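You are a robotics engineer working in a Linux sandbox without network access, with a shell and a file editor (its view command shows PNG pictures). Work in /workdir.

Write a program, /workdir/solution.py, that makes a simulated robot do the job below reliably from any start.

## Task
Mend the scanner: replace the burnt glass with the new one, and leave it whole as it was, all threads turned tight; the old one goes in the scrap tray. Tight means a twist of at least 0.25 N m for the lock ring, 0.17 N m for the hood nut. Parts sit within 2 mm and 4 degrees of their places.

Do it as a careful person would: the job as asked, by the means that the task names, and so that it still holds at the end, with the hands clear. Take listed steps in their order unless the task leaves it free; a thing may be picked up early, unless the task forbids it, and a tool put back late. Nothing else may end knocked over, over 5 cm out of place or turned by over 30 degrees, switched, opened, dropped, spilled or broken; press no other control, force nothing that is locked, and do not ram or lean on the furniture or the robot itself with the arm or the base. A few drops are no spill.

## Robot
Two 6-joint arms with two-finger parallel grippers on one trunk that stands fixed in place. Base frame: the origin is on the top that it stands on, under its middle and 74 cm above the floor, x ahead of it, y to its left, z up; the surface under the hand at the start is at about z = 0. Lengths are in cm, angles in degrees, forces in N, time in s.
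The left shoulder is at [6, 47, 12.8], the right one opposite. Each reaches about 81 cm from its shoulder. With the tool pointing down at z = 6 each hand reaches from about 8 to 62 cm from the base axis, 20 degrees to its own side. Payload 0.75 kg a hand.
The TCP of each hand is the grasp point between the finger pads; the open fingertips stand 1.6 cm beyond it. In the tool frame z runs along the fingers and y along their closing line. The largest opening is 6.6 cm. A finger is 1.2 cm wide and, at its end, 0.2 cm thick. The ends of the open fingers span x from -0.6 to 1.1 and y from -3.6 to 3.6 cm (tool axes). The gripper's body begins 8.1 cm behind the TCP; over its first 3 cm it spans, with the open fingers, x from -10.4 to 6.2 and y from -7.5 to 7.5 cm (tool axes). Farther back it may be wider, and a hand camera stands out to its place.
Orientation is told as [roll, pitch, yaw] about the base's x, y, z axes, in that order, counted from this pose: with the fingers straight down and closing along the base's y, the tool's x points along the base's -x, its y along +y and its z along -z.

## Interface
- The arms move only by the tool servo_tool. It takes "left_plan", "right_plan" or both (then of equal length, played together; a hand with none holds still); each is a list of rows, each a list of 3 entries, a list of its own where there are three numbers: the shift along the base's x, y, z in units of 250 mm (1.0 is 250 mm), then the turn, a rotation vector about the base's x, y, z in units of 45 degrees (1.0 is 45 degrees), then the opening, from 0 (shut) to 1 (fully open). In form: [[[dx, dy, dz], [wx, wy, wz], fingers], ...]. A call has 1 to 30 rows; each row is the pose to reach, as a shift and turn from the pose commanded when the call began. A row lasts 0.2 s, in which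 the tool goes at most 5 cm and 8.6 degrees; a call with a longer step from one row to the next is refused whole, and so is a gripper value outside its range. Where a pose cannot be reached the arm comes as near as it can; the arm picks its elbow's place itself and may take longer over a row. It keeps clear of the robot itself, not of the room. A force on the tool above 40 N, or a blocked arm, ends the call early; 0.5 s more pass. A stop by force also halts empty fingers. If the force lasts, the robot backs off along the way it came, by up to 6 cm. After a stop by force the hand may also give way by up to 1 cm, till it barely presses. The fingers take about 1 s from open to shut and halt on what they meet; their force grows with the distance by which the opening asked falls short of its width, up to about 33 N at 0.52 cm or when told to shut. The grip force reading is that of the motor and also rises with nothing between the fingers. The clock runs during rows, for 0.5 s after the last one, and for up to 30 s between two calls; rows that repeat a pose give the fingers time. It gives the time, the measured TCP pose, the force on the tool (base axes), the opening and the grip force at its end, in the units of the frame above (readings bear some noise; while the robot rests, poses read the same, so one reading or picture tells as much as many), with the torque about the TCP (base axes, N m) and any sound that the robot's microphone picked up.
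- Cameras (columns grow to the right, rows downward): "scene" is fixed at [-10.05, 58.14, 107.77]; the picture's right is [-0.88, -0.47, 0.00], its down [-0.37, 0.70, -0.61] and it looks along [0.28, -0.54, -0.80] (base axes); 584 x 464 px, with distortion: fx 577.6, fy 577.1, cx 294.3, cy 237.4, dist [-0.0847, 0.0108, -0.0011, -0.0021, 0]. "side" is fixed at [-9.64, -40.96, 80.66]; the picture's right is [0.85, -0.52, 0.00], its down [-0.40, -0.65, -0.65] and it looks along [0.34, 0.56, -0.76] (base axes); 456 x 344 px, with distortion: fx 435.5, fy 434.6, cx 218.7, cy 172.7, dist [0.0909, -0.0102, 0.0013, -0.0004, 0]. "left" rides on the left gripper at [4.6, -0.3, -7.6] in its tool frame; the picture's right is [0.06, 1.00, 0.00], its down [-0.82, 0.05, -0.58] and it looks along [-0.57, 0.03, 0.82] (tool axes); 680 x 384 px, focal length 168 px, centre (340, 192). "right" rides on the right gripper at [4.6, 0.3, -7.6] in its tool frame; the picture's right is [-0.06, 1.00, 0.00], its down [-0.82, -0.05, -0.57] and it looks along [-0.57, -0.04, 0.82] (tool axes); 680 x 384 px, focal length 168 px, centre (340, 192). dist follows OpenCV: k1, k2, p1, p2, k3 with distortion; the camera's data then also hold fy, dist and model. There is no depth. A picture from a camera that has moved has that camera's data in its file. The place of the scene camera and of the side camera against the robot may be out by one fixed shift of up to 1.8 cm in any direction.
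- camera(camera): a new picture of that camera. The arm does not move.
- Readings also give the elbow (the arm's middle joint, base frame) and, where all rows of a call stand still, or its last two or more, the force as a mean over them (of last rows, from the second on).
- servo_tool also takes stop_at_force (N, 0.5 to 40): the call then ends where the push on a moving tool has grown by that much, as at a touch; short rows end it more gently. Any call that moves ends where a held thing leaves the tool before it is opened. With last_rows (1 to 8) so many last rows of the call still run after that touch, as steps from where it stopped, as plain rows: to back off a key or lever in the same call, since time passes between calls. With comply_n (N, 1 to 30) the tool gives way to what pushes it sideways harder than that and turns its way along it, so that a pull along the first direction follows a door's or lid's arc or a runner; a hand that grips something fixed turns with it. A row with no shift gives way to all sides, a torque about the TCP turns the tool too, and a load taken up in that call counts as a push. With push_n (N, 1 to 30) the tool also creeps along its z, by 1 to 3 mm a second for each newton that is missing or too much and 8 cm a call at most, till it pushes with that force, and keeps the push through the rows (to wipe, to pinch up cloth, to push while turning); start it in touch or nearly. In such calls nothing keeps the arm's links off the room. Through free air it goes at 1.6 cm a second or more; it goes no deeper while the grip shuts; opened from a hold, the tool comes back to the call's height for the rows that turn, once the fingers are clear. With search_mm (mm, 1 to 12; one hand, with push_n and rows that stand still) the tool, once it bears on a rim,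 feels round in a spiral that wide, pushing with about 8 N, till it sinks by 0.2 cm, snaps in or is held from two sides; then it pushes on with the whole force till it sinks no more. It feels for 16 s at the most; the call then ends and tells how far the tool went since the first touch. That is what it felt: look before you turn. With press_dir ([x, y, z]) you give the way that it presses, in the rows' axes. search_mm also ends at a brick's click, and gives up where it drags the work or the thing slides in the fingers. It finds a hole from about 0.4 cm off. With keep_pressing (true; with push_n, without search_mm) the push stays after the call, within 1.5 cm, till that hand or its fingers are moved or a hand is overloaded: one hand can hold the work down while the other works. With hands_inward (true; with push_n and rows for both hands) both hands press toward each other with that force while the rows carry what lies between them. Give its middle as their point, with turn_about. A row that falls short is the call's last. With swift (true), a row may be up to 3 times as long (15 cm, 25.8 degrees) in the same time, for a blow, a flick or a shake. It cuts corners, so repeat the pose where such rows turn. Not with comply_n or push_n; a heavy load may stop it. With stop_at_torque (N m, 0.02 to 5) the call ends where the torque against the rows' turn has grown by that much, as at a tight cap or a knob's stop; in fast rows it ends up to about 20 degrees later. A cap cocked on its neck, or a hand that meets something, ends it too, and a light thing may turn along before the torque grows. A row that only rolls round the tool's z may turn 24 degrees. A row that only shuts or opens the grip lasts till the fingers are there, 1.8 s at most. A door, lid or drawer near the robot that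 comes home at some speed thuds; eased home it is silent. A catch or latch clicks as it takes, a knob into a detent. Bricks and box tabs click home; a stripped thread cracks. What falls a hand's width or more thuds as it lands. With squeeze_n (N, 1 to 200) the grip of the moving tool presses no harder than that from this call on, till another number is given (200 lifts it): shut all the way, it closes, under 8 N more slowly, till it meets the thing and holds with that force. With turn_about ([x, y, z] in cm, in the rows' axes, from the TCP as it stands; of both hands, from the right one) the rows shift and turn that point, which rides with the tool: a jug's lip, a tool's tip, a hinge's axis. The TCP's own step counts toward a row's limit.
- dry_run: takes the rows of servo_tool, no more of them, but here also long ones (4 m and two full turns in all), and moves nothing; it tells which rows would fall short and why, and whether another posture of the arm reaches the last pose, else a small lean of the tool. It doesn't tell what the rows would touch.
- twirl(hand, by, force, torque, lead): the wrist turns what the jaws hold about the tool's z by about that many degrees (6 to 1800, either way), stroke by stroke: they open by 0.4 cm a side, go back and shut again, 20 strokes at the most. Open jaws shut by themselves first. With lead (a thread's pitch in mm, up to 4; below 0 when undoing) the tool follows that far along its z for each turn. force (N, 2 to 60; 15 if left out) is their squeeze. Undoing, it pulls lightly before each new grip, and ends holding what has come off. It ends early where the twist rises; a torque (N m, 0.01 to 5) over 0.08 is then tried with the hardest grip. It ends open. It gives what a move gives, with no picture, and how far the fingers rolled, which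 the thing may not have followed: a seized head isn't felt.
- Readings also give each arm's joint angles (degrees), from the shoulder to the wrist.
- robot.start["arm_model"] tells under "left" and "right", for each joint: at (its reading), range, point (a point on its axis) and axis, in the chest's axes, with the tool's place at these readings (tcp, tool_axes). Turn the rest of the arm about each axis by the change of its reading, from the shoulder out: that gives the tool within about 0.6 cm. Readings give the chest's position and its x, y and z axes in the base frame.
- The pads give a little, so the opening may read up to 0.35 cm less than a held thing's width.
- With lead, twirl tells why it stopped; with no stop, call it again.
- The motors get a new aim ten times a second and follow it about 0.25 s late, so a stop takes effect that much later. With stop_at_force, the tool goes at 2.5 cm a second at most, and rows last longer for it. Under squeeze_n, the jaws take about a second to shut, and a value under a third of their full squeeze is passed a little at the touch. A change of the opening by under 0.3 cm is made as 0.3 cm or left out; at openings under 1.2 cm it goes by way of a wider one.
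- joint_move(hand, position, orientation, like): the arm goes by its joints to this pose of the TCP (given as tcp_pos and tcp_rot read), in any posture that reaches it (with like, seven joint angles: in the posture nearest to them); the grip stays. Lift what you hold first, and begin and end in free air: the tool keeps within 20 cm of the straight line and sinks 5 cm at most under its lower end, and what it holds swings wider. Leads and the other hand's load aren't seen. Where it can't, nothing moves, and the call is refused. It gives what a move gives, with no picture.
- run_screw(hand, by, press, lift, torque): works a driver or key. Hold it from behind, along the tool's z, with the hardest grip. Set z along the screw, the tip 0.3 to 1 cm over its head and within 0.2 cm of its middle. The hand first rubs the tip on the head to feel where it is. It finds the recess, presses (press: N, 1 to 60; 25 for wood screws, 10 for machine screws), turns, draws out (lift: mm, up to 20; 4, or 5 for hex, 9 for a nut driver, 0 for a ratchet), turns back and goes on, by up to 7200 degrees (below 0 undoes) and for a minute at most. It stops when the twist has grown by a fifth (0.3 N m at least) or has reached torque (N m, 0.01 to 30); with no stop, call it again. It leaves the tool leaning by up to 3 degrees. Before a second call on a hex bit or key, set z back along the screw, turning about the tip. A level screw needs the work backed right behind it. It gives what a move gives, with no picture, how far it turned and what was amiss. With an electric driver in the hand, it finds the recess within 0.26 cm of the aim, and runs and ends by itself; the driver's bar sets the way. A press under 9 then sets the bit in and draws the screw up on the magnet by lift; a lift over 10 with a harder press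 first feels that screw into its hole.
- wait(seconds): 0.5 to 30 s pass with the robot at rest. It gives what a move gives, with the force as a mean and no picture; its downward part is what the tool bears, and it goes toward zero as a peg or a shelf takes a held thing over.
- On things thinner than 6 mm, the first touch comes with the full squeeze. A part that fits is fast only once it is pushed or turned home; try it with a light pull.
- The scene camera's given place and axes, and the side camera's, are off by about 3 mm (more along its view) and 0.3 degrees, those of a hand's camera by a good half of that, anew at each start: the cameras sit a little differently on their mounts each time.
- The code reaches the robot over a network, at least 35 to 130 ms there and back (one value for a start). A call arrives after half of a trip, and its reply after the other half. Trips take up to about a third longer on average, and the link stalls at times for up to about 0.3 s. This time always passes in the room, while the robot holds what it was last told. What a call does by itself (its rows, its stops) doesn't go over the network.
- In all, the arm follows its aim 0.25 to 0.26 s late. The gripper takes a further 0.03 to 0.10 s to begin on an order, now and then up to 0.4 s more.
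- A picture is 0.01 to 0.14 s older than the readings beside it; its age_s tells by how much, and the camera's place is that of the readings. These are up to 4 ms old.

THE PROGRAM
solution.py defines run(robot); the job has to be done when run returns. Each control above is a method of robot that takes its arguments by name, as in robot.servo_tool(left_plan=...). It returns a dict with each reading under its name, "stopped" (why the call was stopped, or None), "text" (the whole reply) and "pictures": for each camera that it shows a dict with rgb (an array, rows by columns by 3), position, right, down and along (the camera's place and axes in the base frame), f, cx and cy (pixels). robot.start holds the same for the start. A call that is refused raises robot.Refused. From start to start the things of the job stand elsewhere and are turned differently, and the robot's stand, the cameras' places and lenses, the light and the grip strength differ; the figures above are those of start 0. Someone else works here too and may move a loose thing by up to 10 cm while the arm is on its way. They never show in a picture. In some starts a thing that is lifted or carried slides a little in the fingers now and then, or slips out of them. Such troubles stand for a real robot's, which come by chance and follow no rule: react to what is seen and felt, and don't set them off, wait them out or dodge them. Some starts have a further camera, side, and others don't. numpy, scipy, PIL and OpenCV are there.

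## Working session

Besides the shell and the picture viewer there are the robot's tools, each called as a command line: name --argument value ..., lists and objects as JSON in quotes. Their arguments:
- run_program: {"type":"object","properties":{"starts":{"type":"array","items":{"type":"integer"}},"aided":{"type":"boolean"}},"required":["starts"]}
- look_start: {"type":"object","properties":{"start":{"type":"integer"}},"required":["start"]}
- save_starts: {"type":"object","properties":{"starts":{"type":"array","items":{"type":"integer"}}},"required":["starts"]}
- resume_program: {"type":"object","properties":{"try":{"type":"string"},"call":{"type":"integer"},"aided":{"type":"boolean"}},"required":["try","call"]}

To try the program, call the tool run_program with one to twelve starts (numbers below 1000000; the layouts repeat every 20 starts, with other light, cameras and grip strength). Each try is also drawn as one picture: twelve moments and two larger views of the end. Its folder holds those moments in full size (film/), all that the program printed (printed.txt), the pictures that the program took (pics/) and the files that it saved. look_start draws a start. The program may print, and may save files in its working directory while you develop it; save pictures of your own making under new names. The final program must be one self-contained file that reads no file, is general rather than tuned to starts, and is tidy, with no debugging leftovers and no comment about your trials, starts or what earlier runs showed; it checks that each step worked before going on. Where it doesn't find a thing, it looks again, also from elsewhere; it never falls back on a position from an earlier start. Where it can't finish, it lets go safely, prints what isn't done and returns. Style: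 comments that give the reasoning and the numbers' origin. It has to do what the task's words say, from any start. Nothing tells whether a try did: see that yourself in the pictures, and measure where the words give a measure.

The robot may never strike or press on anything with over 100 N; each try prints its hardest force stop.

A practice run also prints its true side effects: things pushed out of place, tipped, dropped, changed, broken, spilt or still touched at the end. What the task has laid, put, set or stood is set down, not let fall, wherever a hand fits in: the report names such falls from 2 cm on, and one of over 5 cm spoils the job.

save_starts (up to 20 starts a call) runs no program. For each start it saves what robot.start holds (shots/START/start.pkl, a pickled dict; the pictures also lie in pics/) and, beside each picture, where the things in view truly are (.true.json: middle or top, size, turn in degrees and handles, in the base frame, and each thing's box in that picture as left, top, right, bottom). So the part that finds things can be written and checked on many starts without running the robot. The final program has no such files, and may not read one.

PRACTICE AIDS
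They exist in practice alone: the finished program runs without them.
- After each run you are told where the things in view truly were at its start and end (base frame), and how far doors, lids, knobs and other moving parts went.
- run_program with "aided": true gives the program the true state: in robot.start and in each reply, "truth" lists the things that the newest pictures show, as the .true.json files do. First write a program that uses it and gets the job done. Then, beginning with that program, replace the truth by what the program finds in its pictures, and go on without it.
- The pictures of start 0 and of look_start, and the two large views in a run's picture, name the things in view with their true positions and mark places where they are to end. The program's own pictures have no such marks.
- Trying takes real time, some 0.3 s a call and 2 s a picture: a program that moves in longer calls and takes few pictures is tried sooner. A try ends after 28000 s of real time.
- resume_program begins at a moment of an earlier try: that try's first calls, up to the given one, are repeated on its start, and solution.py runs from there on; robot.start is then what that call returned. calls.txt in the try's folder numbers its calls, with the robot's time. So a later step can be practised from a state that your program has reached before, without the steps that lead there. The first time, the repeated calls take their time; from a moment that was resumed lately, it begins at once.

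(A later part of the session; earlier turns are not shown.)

```bash
cd /workdir; sed -n 1,330p src/g_hand.py
```

```text
PITCH = 0.1                                   # both threads rise by a millimetre a turn
LEANS = (-52.0, 38.0)                         # farther, and the camera or the gripper's back nears the table
PAD = 0.35                                    # the middle of a fingertip, along the tool's x
SQUARE, RIGHTING, ANY = "square", "righting", "any"    # ways to take a part; see Hand.grasp


def gripper(opening):
    """Points on the outside of the gripper, in the tool frame: fingers, their rail, the camera and the wrist."""
    fingers = [[x, side * (opening / 2 + out), z] for side in (-1, 1)
               for out, z, span in ((0.2, TIP, (-0.2, 1.0)), (1.0, 0.0, (-0.8, 1.2)), (1.9, -2.0, (-1.5, 1.6)), (3.2, -4.0, (-2.2, 2.0)))
               for x in span]
    rail = [[x, y, z] for x in (-3, 4) for y in (-7.5, -3.5, 0, 3.5, 7.5) for z in (-6, -11)]
    body = [[x, y, z] for x, z in ((6.2, -8), (6.2, -14), (-7, -8), (-10.4, -8), (-12, -14)) for y in (-2.5, 2.5)]
    return np.vstack([fingers, rail, body, circle([0, 0, -21], 5, 8)])


def fingertip_height(tcp, axes):
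    return tcp[2] + (FINGER[:2] @ axes[2]).min()


class Rover(Arm):
    """An arm that sees, and finds its way between things."""

    def __init__(self, robot, side, room):
        super().__init__(robot, side, room.survey)
        self.room = room
        self.held = None                      # the part in the fingers,
        self.tip = self.hold = None           # its foot and axes in the tool frame,
        self.taken = None                     # and what they were when it last came to rest there
        self.surveyed = False
        self.edges = 0                        # how many edges of the scanner the last picture showed

    def measure(self, part, view, foot, turned, spread, search, frame=np.eye(3)):
        """Fit a part's pose to a view.  Seated parts come out 0.08 cm too far towards the camera's side."""
        bias = 0.08 * self.pose()[1][:, 0]
        foot, turned, found = part.shape.fit(view, foot + bias, turned, [*spread, 3.0], search, frame)
        return foot - bias, turned, found

    def see(self, margin=0.0):
        """A picture.  It corrects the pose of the load in the fingers, and of the hand over the scanner."""
        view = self.look()
        tcp, axes = self.pose()
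        if self.held:
            self.see_load(view, tcp, axes)
            for body in self.held.shape.bodies:
                view.cover(view.hidden, (body @ self.hold.T + self.tip) @ axes.T + tcp)
        self.edges = 0
        if self.surveyed and self.room.over_scanner(tcp, margin):
            self.edges = self.survey.update(view, self, self.room.on_scanner())
        return view

    def see_load(self, view, tcp, axes):
        """The pads fix the load but for sliding between them and tipping about their closing line.

        One picture tells depth and tilt poorly, so it is trusted with them only when the load has moved."""
        self.check_width(self.held)
        for moved, spread in ((False, [0.12, 0.05, 0.2, 0.5, 1.5]), (True, [0.5, 0.1, 0.5, 1.0, 8.0])):
            tip, hold = self.taken
            foot, turned, found = self.measure(self.held, view, tcp + axes @ tip, axes @ hold, spread, 15, axes)
            if found > 0.3:
                self.tip, self.hold = axes.T @ (foot - tcp), axes.T @ turned
                if moved:
                    self.taken = self.tip, self.hold
            if found > 0.6 and length(self.tip - tip) < 0.4:
                return
        if found <= 0.3:
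            raise Trouble(f"the {self.held.name} does not show in the fingers")

    def check_width(self, part):
        if not self.spans(part):
            raise Trouble(f"the fingers do not hold the {part.name}")

    def spans(self, part):
        """Whether the opening suits a part.  The pads give by up to 0.35 cm."""
        return -0.5 < self.width - 2 * part.shape.radius < 0.3

    def foot(self):
        tcp, axes = self.pose()
        return tcp + axes @ self.tip

    def outline(self, poses, opening):
        """Points on the gripper and its load at some poses."""
        points = gripper(max(opening, self.width * bool(self.held)))
        if self.held:
            points = np.vstack([points, self.held.shape.points[::5] @ self.hold.T + self.tip])
        return np.array([points @ axes.T + tcp for tcp, axes in poses])

    def elbow_clear(self, tcp, axes):
        """A folded arm leans back, towards the wall.  Its elbow stands out by 3 cm."""
        if self.polar(tcp - 20 * axes[:, 2])[1] > 32 or self.room.walls.foot is None:
            return True
        q = self.joints_for(tcp, axes)
        return q is not None and self.room.walls.distance(self.chain.elbow(q)) > 5.5

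    def within_reach(self, tcp, axes):
        """A pose, drawn in or out as far as the arm's length and its elbow ask."""
        outward = spin(self.bearing(tcp))[:, 0]
        for _ in range(12):
            if self.polar(tcp)[1] > 35 and not self.reaches(tcp, axes):
                tcp = tcp - outward
            elif not self.elbow_clear(tcp, axes):
                tcp = tcp + outward
            else:
                break
        return tcp, axes

    def near_itself(self, tcp):
        return self.polar(tcp)[1] < 25 or length(tcp[:2]) < 20

    def permitted(self, poses):
        """Near its own stand and mast, the robot has the last word on where the hand may go."""
        path = [self.joints_for(*pose) for pose in poses[::-1][::1 + len(poses) // 28][::-1]]
        if any(q is None for q in path):
            return False
        return "robot's body" not in self.robot.dry_run(**self.rows(path, [self.opening] * len(path)))["text"]

    def allowed(self, tcp, axes):
        """Whether the robot lets the hand be at a pose, asked by a way that keeps off the mast."""
        if not self.near_itself(tcp):
            return True
        here = self.pose()
        aside = [self.unpolar(self.bearing(at), 28.0, 22.0) for at in (here[0], tcp)]
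        stops = [here, (aside[0], here[1]), (aside[1], axes), self.within_reach(tcp + 10 * UP, axes), (tcp, axes)]
        return self.permitted([pose for leg in zip(stops, stops[1:]) for pose in self.line(*leg, 4.0)])

    def route(self, start, end, level, pull):
        """Poses from one to another, rising to a level and bowing towards the shoulder; or None."""
        stops = [self.within_reach(np.r_[at[:2], level], turned) if level > at[2] else (at, turned) for at, turned in (start, end)]
        if pull:
            half = self.line(*stops, 1.0)
            at, turned = half[len(half) // 2]
            stops.insert(1, self.within_reach(self.unpolar(*self.polar(at) * [1, 1 - pull, 1]), turned))
        if any(self.joints_for(*stop) is None for stop in stops):
            return None
        legs = [(a, b) for a, b in zip([start] + stops, stops + [end]) if length(a[0] - b[0]) + length(a[1] - b[1]) > 1e-6]
        return [start] + [pose for leg in legs for pose in self.line(*leg, 3.0)]

    def travel(self, tcp, axes, opening=None):
        """Go to a pose in free air, by the lowest way that has room."""
        start, wide, ways = self.pose(), max(self.opening, opening or 0.0), []
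        for level, pull in product((0, 8, 12, 16, 20, 30), (0.0, 0.25, -0.2, 0.5)):
            poses = self.route(start, (tcp, axes), level, pull)
            if poses is None:
                continue
            free = self.room.clearance(self.outline(poses, wide))
            run = np.r_[0, np.cumsum([length(b[0] - a[0]) for a, b in zip(poses, poses[1:])])]
            # The ends may lie close to things; from there on the gap has to grow to 2.5 cm.
            lack = np.max(np.minimum(2.5, np.minimum(free[0] + 0.3 * run, free[-1] + 0.3 * (run[-1] - run))) - free)
            if free.min() >= min(0.5, free[0], free[-1]) and all(self.elbow_clear(*pose) for pose in poses[3::2]):
                ways.append((lack + 0.01 * run[-1], poses[1:]))
                if lack < 0.05:
                    if self.go(ways.pop()[1], opening):
                        return
        if not any(self.go(poses, opening) for _, poses in sorted(ways, key=lambda way: way[0])):
            raise Trouble(f"the {self.side} hand finds no free way")

    def go(self, poses, opening):
        """Follow some poses, unless the robot objects."""
        if any(self.near_itself(tcp) for tcp, _ in poses) and not self.permitted(poses):
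            return False
        if poses:
            self.trace(poses, opening)
        return True

    def lookout(self, turn, radius=28.0, height=31.0):
        """A pose in front of the shoulder, turned towards the table's middle; by default above the leaflet."""
        heading = turn if self.side == "right" else -turn
        return self.unpolar(heading, radius, height), facing(heading)

    def rest(self):
        if length(self.pose()[0] - self.lookout(10)[0]) > 3:
            self.travel(*self.lookout(10))

    def stance(self, options, lift, opening, *but, least=0.5):
        """Of some poses, the one with the most room that the arm reaches, also higher up by `lift`; or None."""
        if not options:
            return None
        lifted = [(tcp + lift * UP, axes) for tcp, axes in options]
        free = np.minimum(*(self.room.clearance(self.outline(poses, opening), *but) for poses in (options, lifted)))
        merit = [min(gap, 2.5) - abs(self.roll_for(*pose)) / 200 - tilt_of(-pose[1]) / 20 for gap, pose in zip(free, options)]
        for k in np.argsort(merit)[::-1]:
            if (free[k] > least and self.reaches(*options[k]) and self.reaches(*lifted[k])
                    and self.elbow_clear(*lifted[k]) and self.allowed(*options[k])):
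                return options[k]
        return None

    def take_bearings(self):
        """Find the errors of this arm's joints from two good pictures of the scanner."""
        middle, good = self.survey.place([0, 0, 0]), 0
        end = min(self.survey.place([[0, -STUD_Y, 0], [0, STUD_Y, 0]]), key=lambda end: length(end - self.chain.shoulder))
        for share, height, turn in ((0.7, 18, 45), (0.7, 17, -45), (1.0, 17, 0), (0.5, 19, 70), (0.5, 19, -70), (1.1, 20, 20)):
            pose = self.within_reach(middle + share * (end - middle) + height * UP, facing(heading_of(middle - end) + turn))
            if not self.allowed(*pose):
                continue
            self.travel(*pose)
            if self.surveyed:
                self.see(margin=10.0)
            else:
                view = self.look()
                score, foot, axes = match(view, SCANNER_PROBES[1:], self.survey.state[2] + np.arange(-12, 13, 2), near=middle)
                self.edges = self.survey.update(view, self, self.room.on_scanner(), (foot, axes)) if score > 0.15 else 0
            self.surveyed |= self.edges >= 3
            good += self.edges >= 3
            if good == 2:
                return
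        self.surveyed = False
        raise Trouble(f"the {self.side} camera does not make out the scanner")

    def viewpoints(self, middle):
        """Up to three poses, as close as there is room for, that show a place from well apart."""
        chosen = []
        for height, back in ((6, 6), (9, 7), (8, 0), (13, 8), (13, 0), (18, 10)):
            options = [(middle + facing(yaw) @ [back, 0, -height], facing(yaw)) for yaw in range(0, 360, 30)]
            while len(chosen) < 3:
                options = [(tcp, axes) for tcp, axes in options
                           if all(length(tcp - at + (axes - turned) @ self.mount[0]) > 6 for at, turned in chosen)]
                pose = self.stance(options, 0.0, FULL_OPEN, least=2.0)
                if pose is None:
                    break
                chosen.append(pose)
        return sorted(chosen, key=lambda pose: self.roll_for(*pose))


class Hand(Rover):
    """An arm that takes, puts and screws parts."""

    # Taking

    def headings(self, part, foot, turned):
        """The headings at which the fingers may close on a part."""
        if 12 < tilt_of(turned) < 168:        # across its axis
            return heading_of(turned[:, 2]) + np.array([0, 180])
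        if part.grasp:
            return [yaw_of(turned) + part.grasp[0]]
        if self.room.on_seat(part, foot):     # along a diagonal, from the outside, the camera sees the most edges
            return [self.survey.state[2] + yaw for yaw in (-135, -45, 45, 135) if yaw * part.seat[1] <= 0]
        return range(0, 360, 15)

    @staticmethod
    def bite(part, foot, turned, yaw, lean):
        """The pose that has a part's waist between the fingertips."""
        axes, shape = facing(yaw, lean), part.shape
        waist = foot + shape.waist * turned[:, 2]
        if abs(lean) <= 10 and tilt_of(turned) < 12:    # a thread has to lie on the wrist's axis
            return waist - axes @ [0 if part.tight else PAD, 0, part.grip - shape.waist], axes
        tcp = waist - axes @ [PAD, 0, TIP - 0.6]
        return tcp + max(foot[2] + shape.bottom(turned) + 0.15 - fingertip_height(tcp, axes), 0) * UP, axes

    def grasp(self, part, foot, turned, way=SQUARE):
        """The best pose to take a part that is at a pose, or None.

        A SQUARE grip can put it on its seat.  A RIGHTING one leans towards its top, so
        that leaning back turns it up by as much as a right angle.  ANY will at least move it."""
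        options = []
        for yaw in self.headings(part, foot, turned):
            along = lean_for(facing(yaw).T @ turned[:, 2])
            if way == SQUARE and tilt_of(turned) < 12:
                # Leaning makes the arm longer, which the tall hood may need.
                leans = [part.grasp[1]] if part.grasp else [0, -10, 10] if part.shape is HOOD else [0]
            elif way == RIGHTING and tilt_of(turned) >= 12:
                leans = LEANS if tilt_of(turned) >= 168 else [np.clip(-along, *LEANS)]
            else:
                leans = [0, -15, 15, -30, 30, -45] if way == ANY else []
            options += [self.bite(part, foot, turned, yaw, lean) for lean in leans]
        return self.stance(options, self.lift_for(part, foot), part.opening, part, *self.room.bed(part, foot),
                           least=0.15 if way == ANY else 0.5)

    def lift_for(self, part, foot):
        return max(part.gates[0] + 1.0 - foot[2], 2.0) if self.room.on_seat(part, foot) else 2.3

    def behold(self, part, view, spread, search):
        """Correct a loose part's pose from a view."""
        tilt = 0.5 if part.foot[2] < 1 and tilt_of(part.axes) < 3 else 2.0
        foot, turned, found = self.measure(part, view, part.foot, part.axes, [spread, spread, 0.2, tilt, tilt], search)
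        if found < 0.5:
            part.lost = part.dropped = True
            raise Trouble(f"the {part.name} is not where it was")
        part.foot, part.axes = foot, turned

    def approach(self, part, pose):
        """Bring the open fingers round a part, to a pose that is corrected by what the camera sees."""
        (tcp, axes), lean = pose, lean_for(pose[1][2])
        clear = part.top() - fingertip_height(tcp, axes)    # this much higher, the fingertips are level with its top

        def corrected():
            self.room.things()
            yaw = min(self.headings(part, part.foot, part.axes), key=lambda yaw: abs(wrap(yaw - yaw_of(axes))))
            return self.bite(part, part.foot, part.axes, yaw, round(lean))

        self.travel(tcp + (clear + (1.5 if self.room.over_scanner(part.foot) else 3.5)) * UP, axes, part.opening)
        view = self.see()
        if part.mounted:
            self.room.things()
            if part.shape.shift_in(view, part.foot, part.axes, 8)[1] < 0.25:
                part.mounted, part.lost, part.dropped = False, True, True
                raise Trouble(f"the {part.name} does not show on the scanner")
        else:
            self.behold(part, view, 2.0, 45)
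            if length(corrected()[0] - tcp) > 2.0:
                raise Trouble(f"the {part.name} has moved")
            tcp, axes = corrected()
            self.move(tcp + (clear + 0.8) * UP, axes, speed=1.5)
            self.settle(tcp + (clear + 0.8) * UP, axes, within=0.15)
            self.behold(part, self.see(), 0.5, 12)
        tcp, axes = corrected()
        self.move(tcp, axes, speed=1.0)
        self.settle(tcp, axes, height=0.15)

    def pick(self, part, pose):
        """Take a part, undoing its thread if it is on one, and lift it clear."""
        self.approach(part, pose)
        if part.tight and self.room.on_thread(part):
            self.unscrew(part)
        else:
            self.grip(0.0, squeeze_n=part.squeeze)
        self.check_width(part)
        tcp, axes = self.pose()
        if part.shape is HOOD and part.mounted:           # it has to go back the way it came
            part.grasp = yaw_of(pose[1]) - yaw_of(part.axes), round(lean_for(pose[1][2]))
        # The pads centre the part and turn its axis across their closing line.
        hold = axes.T @ part.axes
        waist = axes.T @ (part.foot - tcp) + part.shape.waist * hold[:, 2]
        hold = aligning(hold[:, 2], hold[:, 2] * [1, 0, 1]) @ hold
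        self.tip, self.hold = self.taken = waist * [1, 0, 1] - part.shape.waist * hold[:, 2], hold
        lift, self.held, part.mounted, part.foot = self.lift_for(part, part.foot), part, False, None
        self.move(tcp + lift * UP, axes, speed=0.8, free=False)
        self.see()
```

```bash
cd /workdir; sed -n 331,600p src/g_hand.py; cat src/dev.py src/e1.py
```

```text
    def square(self):
        """Whether the load can go on its seat as it is held.  A thread must not wobble as the wrist rolls."""
        if self.held.tight:
            return length(self.tip[:2]) < 0.25 and abs(lean_for(self.hold[:, 2])) < 3.5
        return abs(lean_for(self.hold[:, 2])) < 15

    # Carrying

    def carry(self, foot, turns, lift, *but, least=0.5):
        """The best of some tool axes, and the TCP, to hold the load with its foot at a place; or None."""
        return self.stance([(foot - axes @ self.tip, axes) for axes in turns], lift, self.held.opening, *but, least=least)

    def ferry(self, tcp, axes):
        """Carry the load to a pose.  It goes down or up right beside the scanner, and is low for the rest of the way."""
        ends = sorted([self.pose(), (tcp, axes)], key=lambda pose: pose[0][2])
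        (low, _), (high, turned) = ends
        if self.room.over_scanner(high, 1.0) and not self.room.over_scanner(low, 1.0):
            height = 2.3 - (turned @ self.tip)[2] - self.held.shape.bottom(turned @ self.hold)
            spots = np.vstack([circle([*high[:2], height], radius) for radius in range(7, 18, 2)])
            cost = 3 * np.linalg.norm((spots - high)[:, :2], axis=1) + np.linalg.norm((spots - low)[:, :2], axis=1)
            free = self.room.clearance(self.outline([(spot, turned) for spot in spots], self.opening))
            for k in np.argsort(cost):
                if cost[k] > 3 * length((high - low)[:2]) - 3:
                    break
                if free[k] > 2.5 and self.stance([(spots[k], turned)], high[2] - height, self.opening):
                    self.travel(spots[k], turned)
                    break
        self.travel(tcp, axes)

    # Putting

    def let_go(self):
        """Open, rise clear of the part, and look at it."""
        part, turned = self.held, self.pose()[1] @ self.hold
        part.foot, part.axes, self.held = self.foot(), turned, None
        part.dropped = tilt_of(turned) > 15   # laid on its side, it may roll
        if not part.dropped:
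            part.axes = aligning(turned[:, 2], UP) @ turned
        self.withdraw(part)
        if not part.dropped:
            self.behold(part, self.see(), 0.4, 12)

    def withdraw(self, part):
        self.grip(part.opening)
        tcp, axes = self.pose()
        self.room.things()
        self.move(tcp + (part.top() - fingertip_height(tcp, axes) + 1.2) * UP, axes, speed=1.0)

    def laying(self, yaws=range(0, 360, 15)):
        """Tool axes that set the load down upright or, if that takes too much lean, on its side or head."""
        upright = lean_for(self.hold[:, 2])
        leans = upright - np.sign(upright) * np.array([0, 90, 180])
        lean = next(np.clip(lean, *LEANS) for lean in leans if LEANS[0] - 8 < lean < LEANS[1] + 8)
        return [facing(yaw, lean) for yaw in yaws]

    def set_down(self, spot, yaw):
        axes = self.laying([yaw])[0]
        foot = spot - self.held.shape.bottom(axes @ self.hold) * UP
        self.move(foot + 0.9 * UP - axes @ self.tip, axes, speed=1.5)
        if not self.lower(foot - 1.2 * UP, axes, self.tip) or self.foot()[2] > foot[2] + 0.8:
            raise Trouble(f"the {self.held.name} does not come to rest")
        self.let_go()

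    def park(self, partner=None):
        """Set the load down on the nearest free spot of the table from which a hand can take it further."""
        part, turns, taker = self.held, self.laying(), partner or self
        lying = tilt_of(turns[0] @ self.hold) > 45
        spots = self.room.free_places(part)
        away = np.array([np.linalg.norm((spots - hand.chain.shoulder)[:, :2], axis=1) for hand in (self, taker)])
        # A short way is best, but an arm that is nearly stretched or folded moves poorly, and at the mast it is cramped.
        cost = (np.linalg.norm(spots - self.foot(), axis=1) + 2 * np.maximum(np.abs(away - 36) - 12, 0).sum(0)
                + 2 * np.maximum(-spots[:, 0], 0) + 2 * np.maximum(20 - np.linalg.norm(spots, axis=1), 0))
        spots = spots[[k for k in np.argsort(cost) if 19 < away[:, k].min() and away[:, k].max() < 58]]
        gaps = self.room.clearance(spots[:, None] + UP) - part.shape.radius
        for least in (3.5, 2.5, 1.5):
            for spot in spots[gaps > least]:
                foot = spot - part.shape.bottom(turns[0] @ self.hold) * UP
                pose = self.carry(foot, turns, 4.0, least=least)
                if pose and taker.grasp(part, foot, pose[1] @ self.hold, RIGHTING if lying else SQUARE):
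                    self.ferry(pose[0] + 2.3 * UP, pose[1])
                    self.see()
                    return self.set_down(spot, yaw_of(pose[1]))
        raise Trouble(f"there is no room for the {part.name}")

    def discard(self):
        """Lay the load on the middle of the tray's floor, 0.4 above the table."""
        tray = self.room.tray
        for _ in range(4):
            pose = self.carry(tray.foot + 0.4 * UP, self.laying(), 5.0, tray)
            if pose is None:
                raise Trouble(f"the {self.side} hand cannot get at the tray")
            self.ferry(pose[0] + 5.0 * UP, pose[1])
            score, foot, axes = self.room.spot(tray, self.see())
            tray.lost = score < 0.35
            if tray.lost:
                break
            moved, tray.foot, tray.axes = length(foot - tray.foot), foot, axes
            if moved < 1.2:
                return self.set_down(foot + 0.4 * UP, yaw_of(pose[1]))
        raise Trouble("the tray is not where it was")

    def insert(self):
        """Put the load on its seat, and keep hold of it."""
        part, seat = self.held, self.survey.place(self.held.seat)

        def axes_at(yaw):
            if part.shape is HOOD:
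                return self.survey.axes @ self.hold.T
            return facing(yaw, 0.0 if part.tight else lean_for(self.hold[:, 2]))

        lift = part.gates[0] + 1.2 - part.seat[2]
        pose = self.carry(seat, [axes_at(yaw) for yaw in self.headings(part, seat, self.survey.axes)], lift,
                          *self.room.bed(part, seat))
        if pose is None:
            raise Trouble(f"the {self.side} hand cannot bring the {part.name} to its seat")
        yaw = yaw_of(pose[1])
        self.ferry(pose[0] + lift * UP, pose[1])
        self.see()
        self.settle(self.survey.place(part.seat) + lift * UP, axes_at(yaw), self.tip, within=0.15, height=0.4)
        # The fits have about 0.1 cm of play.  After a landing on a rim, the next aim lies a little to one side.
        for aside in [np.zeros(3)] * 2 + [*circle([0, 0, 0], 0.09, 3), *-circle([0, 0, 0], 0.15, 3)]:
            if not self.square():
                raise Trouble(f"the {part.name} sits askew in the fingers")
            # Only a thread needs a push to start.
            for height in [gate + 0.45 for gate in part.gates] + [part.seat[2] - (0.8 if part.tight else 0.1)]:
                if self.foot()[2] > height + 0.15:
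                    rests = self.lower(self.survey.place([*part.seat[:2], height]) + aside, axes_at(yaw), self.tip)
                    self.see()
                    if rests:
                        break
            if self.foot()[2] < part.seat[2] + (0.2 if part.tight else 0.28) and tilt_of(self.pose()[1] @ self.hold) < 6:
                return
            self.move(self.pose()[0] + 0.9 * UP, axes_at(yaw), speed=0.8, free=False)
        raise Trouble(f"the {part.name} does not go onto its seat")

    def leave_seated(self):
        """Let go of a part on its seat, and see that it sits.  One picture tells its distance only roughly."""
        part = self.held
        self.let_go()
        off, ray = part.foot - self.survey.place(part.seat), part.foot - self.camera(self.survey.errors(self.side))[0]
        along = off @ ray / length(ray)
        if length(off - along * ray / length(ray)) > 0.17 or abs(along) > 0.4 or tilt_of(part.axes) > 6:
            part.dropped = True
            raise Trouble(f"the {part.name} does not sit right")
        part.mounted = True

    # Threads

    def regrip(self, part, roll):
        """Let go of a part on its thread, roll back, and take it again with the wrist on its axis."""
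        if self.opening != part.opening:
            self.grip(part.opening)
        self.stroke(roll - self.roll)
        self.settle(self.survey.place(part.place) + part.grip * UP, facing(yaw_of(self.pose()[1])), within=0.08, height=0.2)
        self.grip(0.0, squeeze_n=part.squeeze)
        self.check_width(part)

    def turn(self, part, angle, **options):
        """Turn a part along its thread.  Tells whether a stop ended that."""
        roll = self.roll
        stopped = self.stroke(angle, PITCH * angle / 360, **options)
        part.place[2] = np.clip(part.place[2] + PITCH * (self.roll - roll) / 360, part.tight, part.seat[2])
        return stopped

    def comes_off(self):
        """Try the part with a light pull, of about 10 N."""
        height = self.pose()[0][2]
        self.follow([self.q + self.rise(0.4)], free=False)
        return self.pose()[0][2] > height + 0.17

    def unscrew(self, part):
        """Undo a part stroke by stroke, and end holding it."""
        for _ in range(14):                   # twice what the longer thread takes
            self.regrip(part, -self.ROLL)
            self.turn(part, 2 * self.ROLL)
            if self.comes_off():
                part.foot, part.axes = self.pose()[0] - part.grip * UP, np.eye(3)
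                return
        raise Trouble(f"the {part.name} does not come off")

    def start_thread(self):
        """Turn the load, which is pressed on its seat, until the thread holds it."""
        part = self.held
        part.place[2] = part.seat[2]
        self.turn(part, -self.ROLL - self.roll, pace=15.0)
        if self.comes_off():
            raise Trouble(f"the thread of the {part.name} does not take")
        part.mounted, self.held = True, None

    def twist(self, part):
        """The torque about a part's axis, in N m."""
        return self.torque[2] + np.cross(self.pose()[0] - self.survey.place(part.place), self.force)[2] / 100

    def tighten(self, part):
        """Run a part down its thread and turn it tight."""
        goal = 1.4 * part.twist + 0.1         # the wrist's own friction adds up to 0.1 N m to the reading
        snug = False
        for _ in range(14):
            self.regrip(part, self.ROLL)
            if not snug:
                snug = self.turn(part, -2 * self.ROLL + 30, pace=12.0, stop_at_torque=0.1)
            while snug and self.twist(part) < goal and self.roll > -self.ROLL - 5:
                self.turn(part, -4.0 if self.twist(part) > 0.15 else -12.0)
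            if self.twist(part) >= goal:
                return self.withdraw(part)
        raise Trouble(f"the {part.name} does not get tight")

    # After a mishap

    def examine(self, part):
        """Tell how a fallen part lies, from pictures taken close by from several sides."""
        views = []
        for pose in self.viewpoints(part.middle()):
            self.travel(*pose, FULL_OPEN)
            views.append(self.room.without(self.see(), self.room.doubles(part)))
        score, foot, axes = part.shape.identify(views, part.middle())
        if score < 0.3:
            part.lost = True
            part.decoys.append(part.foot)
            raise Trouble(f"what looked like the {part.name} is something else")
        middle, floor = foot + axes @ part.shape.centre, self.room.floor(foot)
        if part.shape in (GLASS, BURNT) and tilt_of(axes) > 90:      # a glass is the same either way up
            axes = axes @ rot([0, 180, 0])
        flat = aligning(axes[:, 2], np.sign(axes[2, 2]) * UP) @ axes
        if abs(axes[2, 2]) > 0.96 and middle[2] - (flat @ part.shape.centre)[2] + part.shape.bottom(flat) < floor + 0.5:
            axes = flat
        foot = middle - axes @ part.shape.centre
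        if foot[2] + part.shape.bottom(axes) < floor + 0.5:
            foot[2] = floor - part.shape.bottom(axes)
        part.foot, part.axes, part.dropped, part.decoys = foot, axes, False, []

    def recover(self):
        """Get empty and clear, setting down what is still held."""
        part = self.held
        if part:
            self.note(self.robot.wait(seconds=1.0))       # emptied fingers take a second to shut
        tcp, axes = self.pose()
        if part and self.spans(part):
            foot = self.foot()
            caught = part.tight and self.room.on_seat(part, foot) and foot[2] < part.gates[-1] + 0.3 and not self.comes_off()
            if not caught:
                if foot[2] < 2 or self.room.over_scanner(foot) and foot[2] < part.gates[0] + 0.8:
                    self.move(tcp + self.lift_for(part, foot) * UP, axes, speed=0.8, free=False)
                return self.park()
            part.mounted, self.held = True, None
        elif part:
            part.foot, part.lost, part.dropped, self.held = self.foot(), True, True, None
            if not self.room.over_scanner(part.foot):
                part.foot[2] = 0.0
        if self.opening < 1:
            self.grip(min(self.width + 1.5, FULL_OPEN))
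        if tcp[2] < 16:
            self.move(tcp + min(4.0, 16 - tcp[2]) * UP, axes, speed=1.0)


import pickle, time, traceback
np.set_printoptions(suppress=True,linewidth=250,precision=2)
NAMES={'hood':'air hood'}
class Rec:
    """development recorder"""
    def __init__(s,robot):
        s._r=robot;s.start=robot.start;s.Refused=robot.Refused;s.n=0;s.log=[];s.truth=robot.start.get('truth');s.f=open('log.txt','w');s.t=robot.start.get('t',0);s.t0=time.time();s.depth=0
    def say(s,*a):
        print(s.n,' '*s.depth,*[np.round(x,2) if isinstance(x,(np.ndarray,float)) else x for x in a],file=s.f,flush=True)
    def __getattr__(s,name):
        if name.startswith('__'): raise AttributeError(name)
        def f(**k):
            r=getattr(s._r,name)(**k);s.n+=1
            if name=='camera': s.truth=r.get('truth')
            if 't' in r: s.t=r['t']
            ex=[l for l in r['text'].split('\n') if not l.startswith(('left','right','chest','t:','taken','every row'))]
            if ex or 'short' in r['text']: s.say('!!',name,ex or r['text'])
            s.log.append((name,k,{a:b for a,b in r.items() if a not in('text','pictures','truth')}))
            return r
        return f
    def tr(s,part,near):
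        c=[t for t in s.truth or [] if 'centre' in t and t['name']==NAMES.get(part.name,part.name)]
        if not c: return ''
        t=min(c,key=lambda t:length(np.array(t['centre'])-near));return f"TRUE {np.array(t['centre'])} tilt {t['tilt']} yaw {t['yaw']}"
def keep(R,a,v,tag,**k):
    cv2.imwrite(f'p{R.n:04d}_{tag}.png',v.rgb[...,::-1].astype(np.uint8))
    pickle.dump(dict(hand=a.side,q=a.q,mount=a.mount,width=a.width,state=a.survey.state,cov=a.survey.cov,position=v.position,axes=v.axes,truth=R.truth,chain=a.chain.__dict__,**k),open(f'p{R.n:04d}_{tag}.pkl','wb'))
def hook(cls,name,before=None,after=None):
    f=getattr(cls,name)
    def g(s,*a,**k):
        R=s.robot
        if before: before(R,s,*a,**k)
        R.depth+=1
        try: r=f(s,*a,**k)
        finally: R.depth-=1
        if after: after(R,s,r,*a,**k)
        return r
    setattr(cls,name,g)
def brief(a):
    p,ax=a.pose();return f"{a.side[0]} {p} {Rotation.from_matrix(ax@DOWN).as_euler('xyz',degrees=True).round(1)} F {a.force} T {a.torque[2]} w {a.width}"
def rel(a,p):
    return (p-a.survey.place([0,0,0]))@a.survey.axes
def seen(R,a,r,*_,**k):
    if a.held:
        p,A=a.pose();mid=a.foot()+A@a.hold[:,2]*a.held.shape.height/2
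        R.say('see',a.edges,'tip',a.tip,'hold',rotvec(a.hold@spin(-yaw_of(a.hold@DOWN.T@DOWN))@DOWN) if 0 else a.hold[:2,2]*57.3,'mid',mid,'rel',rel(a,mid),R.tr(a.held,mid))
    else: R.say('see',a.edges,brief(a),a.survey.state[:3],a.survey.offsets(a.side))
    keep(R,a,r,(a.held.name.replace(' ','') if a.held else 'see'),held=a.held and (a.held.name,a.tip,a.hold))
def checkpoint(R,job,k):
    rs=[job,job.room,*job.hands]
    for o in rs: o.robot=None
    class P(pickle.Pickler):
        def persistent_id(s,o): return next((n for n in('NUT','GLASS','BURNT','SEAL','RING','HOOD') if o is globals()[n]),None)
    def flat(o): return o
    with open(f'ck{R.n+R.base:04d}_{k}.pkl','wb') as f:
        import copyreg
        P(f).dump(dict(survey=job.survey.__dict__,green=job.room.green,things=[{a:b for a,b in t.__dict__.items() if a in('foot','axes','lost','mounted','place','grasp','dropped','decoys')} for t in (job.room.scanner,job.room.tray,job.room.leaflet,*job.room.parts)],
            hands=[{a:(job.room.parts.index(b) if a=='held' and b else b) for a,b in h.__dict__.items() if a not in('robot','room','survey','chain')} for h in job.hands],chains=[h.chain.__dict__ for h in job.hands],start={a:b for a,b in R.start0.items() if a!='truth'} if k==0 else None))
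    for o in rs: o.robot=R
def restore(R,f):
    import glob,os
    d=pickle.load(open(f,'rb'));live=R.start;R.start=R.start0=pickle.load(open(glob.glob(os.path.dirname(f)+'/ck*_0.pkl')[0],'rb'))['start'];job=Job(R);job.survey.__dict__.update(d['survey']);job.room.green=d['green']
    for t,s in zip((job.room.scanner,job.room.tray,job.room.leaflet,*job.room.parts),d['things']): t.__dict__.update(s)
    if isinstance(job.hood.grasp,np.ndarray): job.hood.grasp=(yaw_of(job.hood.grasp),round(lean_for(job.hood.grasp[2])))
    for h,s in zip(job.hands,d['hands']):
        h.__dict__.update(s)
        if h.held is not None: h.held=job.room.parts[h.held]
    return job
def hooks():
    tag=lambda n:(lambda R,s,*a,**k:R.say(n,getattr(s,'side','')[:1],*[getattr(x,'name',x) for x in a if not isinstance(x,(Hand,tuple))],f't={R.t} real={time.time()-R.t0:.0f}'))
    for n in('pick','park','discard','insert','take_bearings','tighten','start_thread','recover','set_down','examine'): hook(Hand,n,tag(n))
    hook(Hand,'see',after=seen)
    def rec(R,job):
        if R.start.get('truth'):
            time.sleep(1.5);R.camera(camera='scene');v=R.camera(camera='scene')['pictures']['scene'];cv2.imwrite(f'p{R.n:04d}_scene.png',v['rgb'][...,::-1])
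            R.say('TRUTH',[(t['name'],t['centre'],t['tilt']) for t in R.truth if 'centre' in t])
    hook(Job,'recover',rec)
    hook(Hand,'behold',after=lambda R,a,r,p,*_:R.say('behold',p.foot,round(tilt_of(p.axes),1),round(yaw_of(p.axes),1),'rel',rel(a,p.foot),R.tr(p,p.foot)))
    hook(Hand,'examine',after=lambda R,a,r,p,*_:R.say('examined',p.foot+p.axes[:,2]*p.shape.height/2,p.axes[:,2],round(tilt_of(p.axes),1),round(yaw_of(p.axes),1),R.tr(p,p.foot)))
    hook(Hand,'travel',after=lambda R,a,r,*_:R.say('travel',brief(a)))
    hook(Hand,'grip',after=lambda R,a,r,o,**k:R.say('grip',o,brief(a)))
    hook(Hand,'turn',after=lambda R,a,r,p,ang,**k:R.say('turn',round(ang),r,'roll',a.roll,'tw',a.twist(p),brief(a)))
    hook(Hand,'comes_off',after=lambda R,a,r:R.say('pull',r,brief(a)))
    hook(Hand,'lower',after=lambda R,a,r,*_:R.say('lower',r,a.foot(),'rel',rel(a,a.foot()),a.force))
    def sett(R,a,r,p,ax,tip=np.zeros(3),**k):
        t,A=a.pose();e=t+A@tip-p
        if length(e[:2])>.12 or abs(e[2])>.26: R.say('settle off',e)
    hook(Hand,'settle',after=sett)
    def spot(R,room,r,t,v):
        R.say('spot',t.name,round(r[0],2),r[1],round(yaw_of(r[2])),R.tr(t,r[1]))
    hook(Room,'spot',after=spot)
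    fit=Shape.fit
    def fit2(s,*a,**k):
        r=fit(s,*a,**k)
        if r[2]<.6 and not getattr(REC,'quiet',0): REC.say('   weak fit',round(r[2],2))
        return r
    Shape.fit=fit2
    if hasattr(Shape,'identify'):
        idf=Shape.identify
        def id2(s,*a):
            REC.quiet=1;t=time.time();r=idf(s,*a);REC.quiet=0;REC.say('   identify',round(r[0],2),round(time.time()-t,1));return r
        Shape.identify=id2
def play(R,job,first=0,last=99):
    steps=job.steps()[first:last]
    try:
        for k,s in enumerate(steps,first):
            if k==0 or R.log and R.log[-1][0]!='dry_run': checkpoint(R,job,k)
            R.say('=====',k,s[0],f't={R.t} real={time.time()-R.t0:.0f}');job.attempt(*s[1:])
        for h in job.hands: h.rest()
        R.say('DONE',f't={R.t} real={time.time()-R.t0:.0f}')
    except (Trouble,R.Refused) as e: print('STOPPED',e);R.say('STOPPED',e)
def run(robot):
    global REC,print
    R=REC=Rec(robot);R.base=0;R.start0=R.start;hooks();import builtins
    def print(*a,**k):
        builtins.print(*a,**k)
        if 'file' not in k: R.say('PRINT',*a)
    try: exp(R)
    finally: pickle.dump(R.log,open('log.pkl','wb'))
def exp(R): play(R,Job(R))
```

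```bash
cd /workdir; ls runs | tail -30; ls shots; cat runs/025_start33/printed.txt | tail -20; cat tmp/mock.py; cat ctx.sh; cat tmp/ins.py
```

```text
018_start10
018_start11
018_start12
018_start13
018_start14
018_start2
018_start3
018_start5
018_start6
018_start7
018_start8
018_start9
019_start9
020_start9
021_start9
022_start9
023_start9
024_start9
025_start10
025_start13
025_start15
025_start16
025_start23
025_start28
025_start3
025_start30
025_start33
025_start5
025_start6
025_start8
0
1
10
11
12
13
14
15
16
17
18
19
2
3
33
34
35
36
37
38
39
4
40
41
42
43
44
45
46
47
48
49
5
50
51
52
6
7
8
9
  File "<frozen runpy>", line 203, in _run_module_as_main
  File "<frozen runpy>", line 88, in _run_code
  File "solution.py", line 1965, in run
    try: exp(R)
         ~~~^^^
  File "solution.py", line 1967, in exp
    def exp(R): play(R,Job(R))
                       ~~~^^^
  File "solution.py", line 1646, in __init__
    self.hands = [Hand(robot, side, self.room) for side in ("left", "right")]
                  ~~~~^^^^^^^^^^^^^^^^^^^^^^^^
  File "solution.py", line 1079, in __init__
    super().__init__(robot, side, room.survey)
    ~~~~~~~~~~~~~~~~^^^^^^^^^^^^^^^^^^^^^^^^^^
  File "solution.py", line 306, in __init__
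    self.sag = self.command - self.q
               ~~~~~~~~~~~~~^~~~~~~~
TypeError: unsupported operand type(s) for -: 'NoneType' and 'float'
from lib import *
import solution as S,time,traceback
T=pickle.load(open('T.pkl','rb'))
class Rob:
    class Refused(Exception): pass
    def __init__(s,k): s.start=pickle.load(open(f'../shots/{k}/start.pkl','rb'));s.rows=0;s.calls=0;s.trace=[];s.notes=[]
    def camera(s,camera): return s.start
    def dry_run(s,**k): return {"text":""}
def send(a,commands,openings=None,**o):
    R=a.robot;R.calls+=1+len(commands)//31;R.rows+=len(commands);p0,A0,_=a.chain.forward(a.command)
    for c in commands:
        p,A,_=a.chain.forward(c);w=rotvec(A@A0.T)
        if length(p-p0)>4.9 or (length(w)>8.5 and length(np.cross(w,A[:,2]))>.2) or length(w)>23.9: R.notes.append(f'step {length(p-p0):.1f} {length(w):.1f}')
        if (c<a.chain.limits[:,0]).any() or (c>a.chain.limits[:,1]).any(): R.notes.append(f'limit {c}')
        p0,A0=p,A;R.trace.append((a.side,p))
        a.load=np.clip(a.load+c-a.command,-a.FRICTION,a.FRICTION);a.command=np.array(c)
    a.q=a.command-a.sag-a.load
    if openings: a.opening=openings[-1]
    a.width=a.opening
S.Arm.send=send
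H=S.Hand
H.see=lambda a,**k:setattr(a,'edges',4) or View(a.robot.start['pictures']['scene'])
H.behold=H.check_width=lambda *a:None
S.Shape.shift_in=lambda *a:(0,1)
def lower(a,foot,axes,tip):
    z=max(foot[2],a.held.seat[2] if a.room.over_scanner(foot) else .4*a.room.in_tray(foot*[1,1,0])-a.held.shape.bottom(axes@a.hold));a.move(np.r_[foot[:2],z]-axes@a.tip,axes);return z>foot[2]
H.lower=lower
def uns(a,p): p.place[2]=p.seat[2];a.regrip(p,-160);a.turn(p,320);p.foot=a.pose()[0]-p.grip*UP
H.unscrew=uns
def tig(a,p): p.place[2]=p.tight;a.regrip(p,160);a.turn(p,-200);a.withdraw(p)
H.tighten=tig;H.spans=lambda *a:True;H.comes_off=lambda a:False
tb=H.take_bearings
def tb2(a): a.surveyed=True;tb(a)
H.take_bearings=tb2
S.Arm.look=lambda a:None
lg=H.let_go
def lg2(a):
    p=a.held;lg(a);a.robot.notes.append(f'{a.side[0]}:{p.name.split()[0]}({p.foot[0]:.0f},{p.foot[1]:.0f})' if p.foot[2]<2 else f'{a.side[0]}:{p.name.split()[0]}');a.robot.put.append([s for s in p.solids()])
H.let_go=lg2
ims=[]
for k in [int(a) for a in sys.argv[1:] if a!='-v'] or range(20):
    R=Rob(k);R.put=[];t=T[k];t0=time.time();J=S.Job(R);room=J.room
    if 'scrap tray' not in t: t['scrap tray']={13:dict(centre=[42,-13.5,0],yaw=0),16:dict(centre=[16.7,-12,0],yaw=-90)}[k]
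    def spot(th,v):
        n={'scanner':'air hood'}.get(th.name,th.name);c=np.array([*t[n]['centre'][:2],0.]);A=spin(t[n]['yaw']+(0 if 'tray' in n else 90))
        return 1,c+A@[-9.65*(n=='leaflet'),0,0],A if n!='new glass' else np.eye(3)
    room.spot=spot
    for h in J.hands: h.mount=(np.array([4.6,0,-7.6]),np.eye(3))
    try:
        for s in J.steps(): s[1](*s[2:])
        for h in J.hands: h.rest()
    except Exception as e: R.notes.append('FAIL '+s[0]+' '+repr(e))
    print(k,R.calls,R.rows,round(time.time()-t0),*[n for n in R.notes if n[1]!=':' or '-v' in sys.argv])
    im=np.full((440,360,3),255,np.uint8);px=lambda p:np.round((np.array(p)[...,:2]*[1,-1]+[15,55])*4).astype(np.int32)
    for th in (room.leaflet,room.tray,room.scanner,room.body):
        for s in th.solids(): cv2.polylines(im,[cv2.convexHull(px(s))],True,(0,0,0))
    for so in R.put:
        for s in so: cv2.polylines(im,[cv2.convexHull(px(s))],True,(0,0,255))
    cv2.circle(im,tuple(px(t['new glass']['centre']).tolist()),7,(0,180,200),2)
    for side,c in(('left',(255,150,0)),('right',(0,200,0))): cv2.polylines(im,[px([p for s,p in R.trace if s==side])],False,c)
    cv2.putText(im,str(k),(5,20),0,.7,(0,0,0));ims.append(im)
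sheet(ims,5)
# ctx.sh run pattern before after
grep -v "^ \[" runs/$1/log.txt | grep -v "^[0-9]* *!! [a-z_]* \['hardest" | grep -B${3:-4} -A${4:-8} -- "$2" | sed -E 's/ \[[-0-9. ]+\] \[ ?-?[0-9.]+ +-?[0-9.]+ +-?[0-9.]+ +-?[0-9.]+ +-?[0-9.]+ +-?[0-9.]+ *\]$//; s/  +/ /g; s/; the commanded pose is now the measured one//' | cut -c1-${5:-330}
import sys,re,glob,numpy as np
for f in sorted(glob.glob(f'/workdir/runs/{sys.argv[1]}_*/log.txt')):
    L=open(f).read().split('\n');out=[];cur=None
    for l in L:
        m=re.match(r'\d+ +===== \d+ (.*) t=',l)
        if m: step=m.group(1);cur=None
        if re.match(r'\d+ +insert',l): cur=[step.split()[-2][0]+step.split()[-1][0]+':'];out.append(cur)
        m=re.match(r'\d+ +lower (True|False) \[(.*?)\] rel',l)
        if m and cur is not None and m.group(1)=='True': cur.append(m.group(2).split()[2])
        if re.match(r'\d+ +(park|start_thread|behold)',l): cur=None
    tw=[float(re.search(r'tw (\S+)',a).group(1)) for a,b in zip(L,L[1:]) if ' turn ' in a and re.search(r'grip [1-9]',b) and float(re.search(r'tw (\S+)',a).group(1))>.3]
    print(f.split('/')[-2],' | '.join(' '.join(c) for c in out),'tw',tw,'weak',sum('weak' in l for l in L),'settle',sum('settle off' in l for l in L),[l.split()[-1] for l in L if 'DONE' in l or 'STOPPED' in l])
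```

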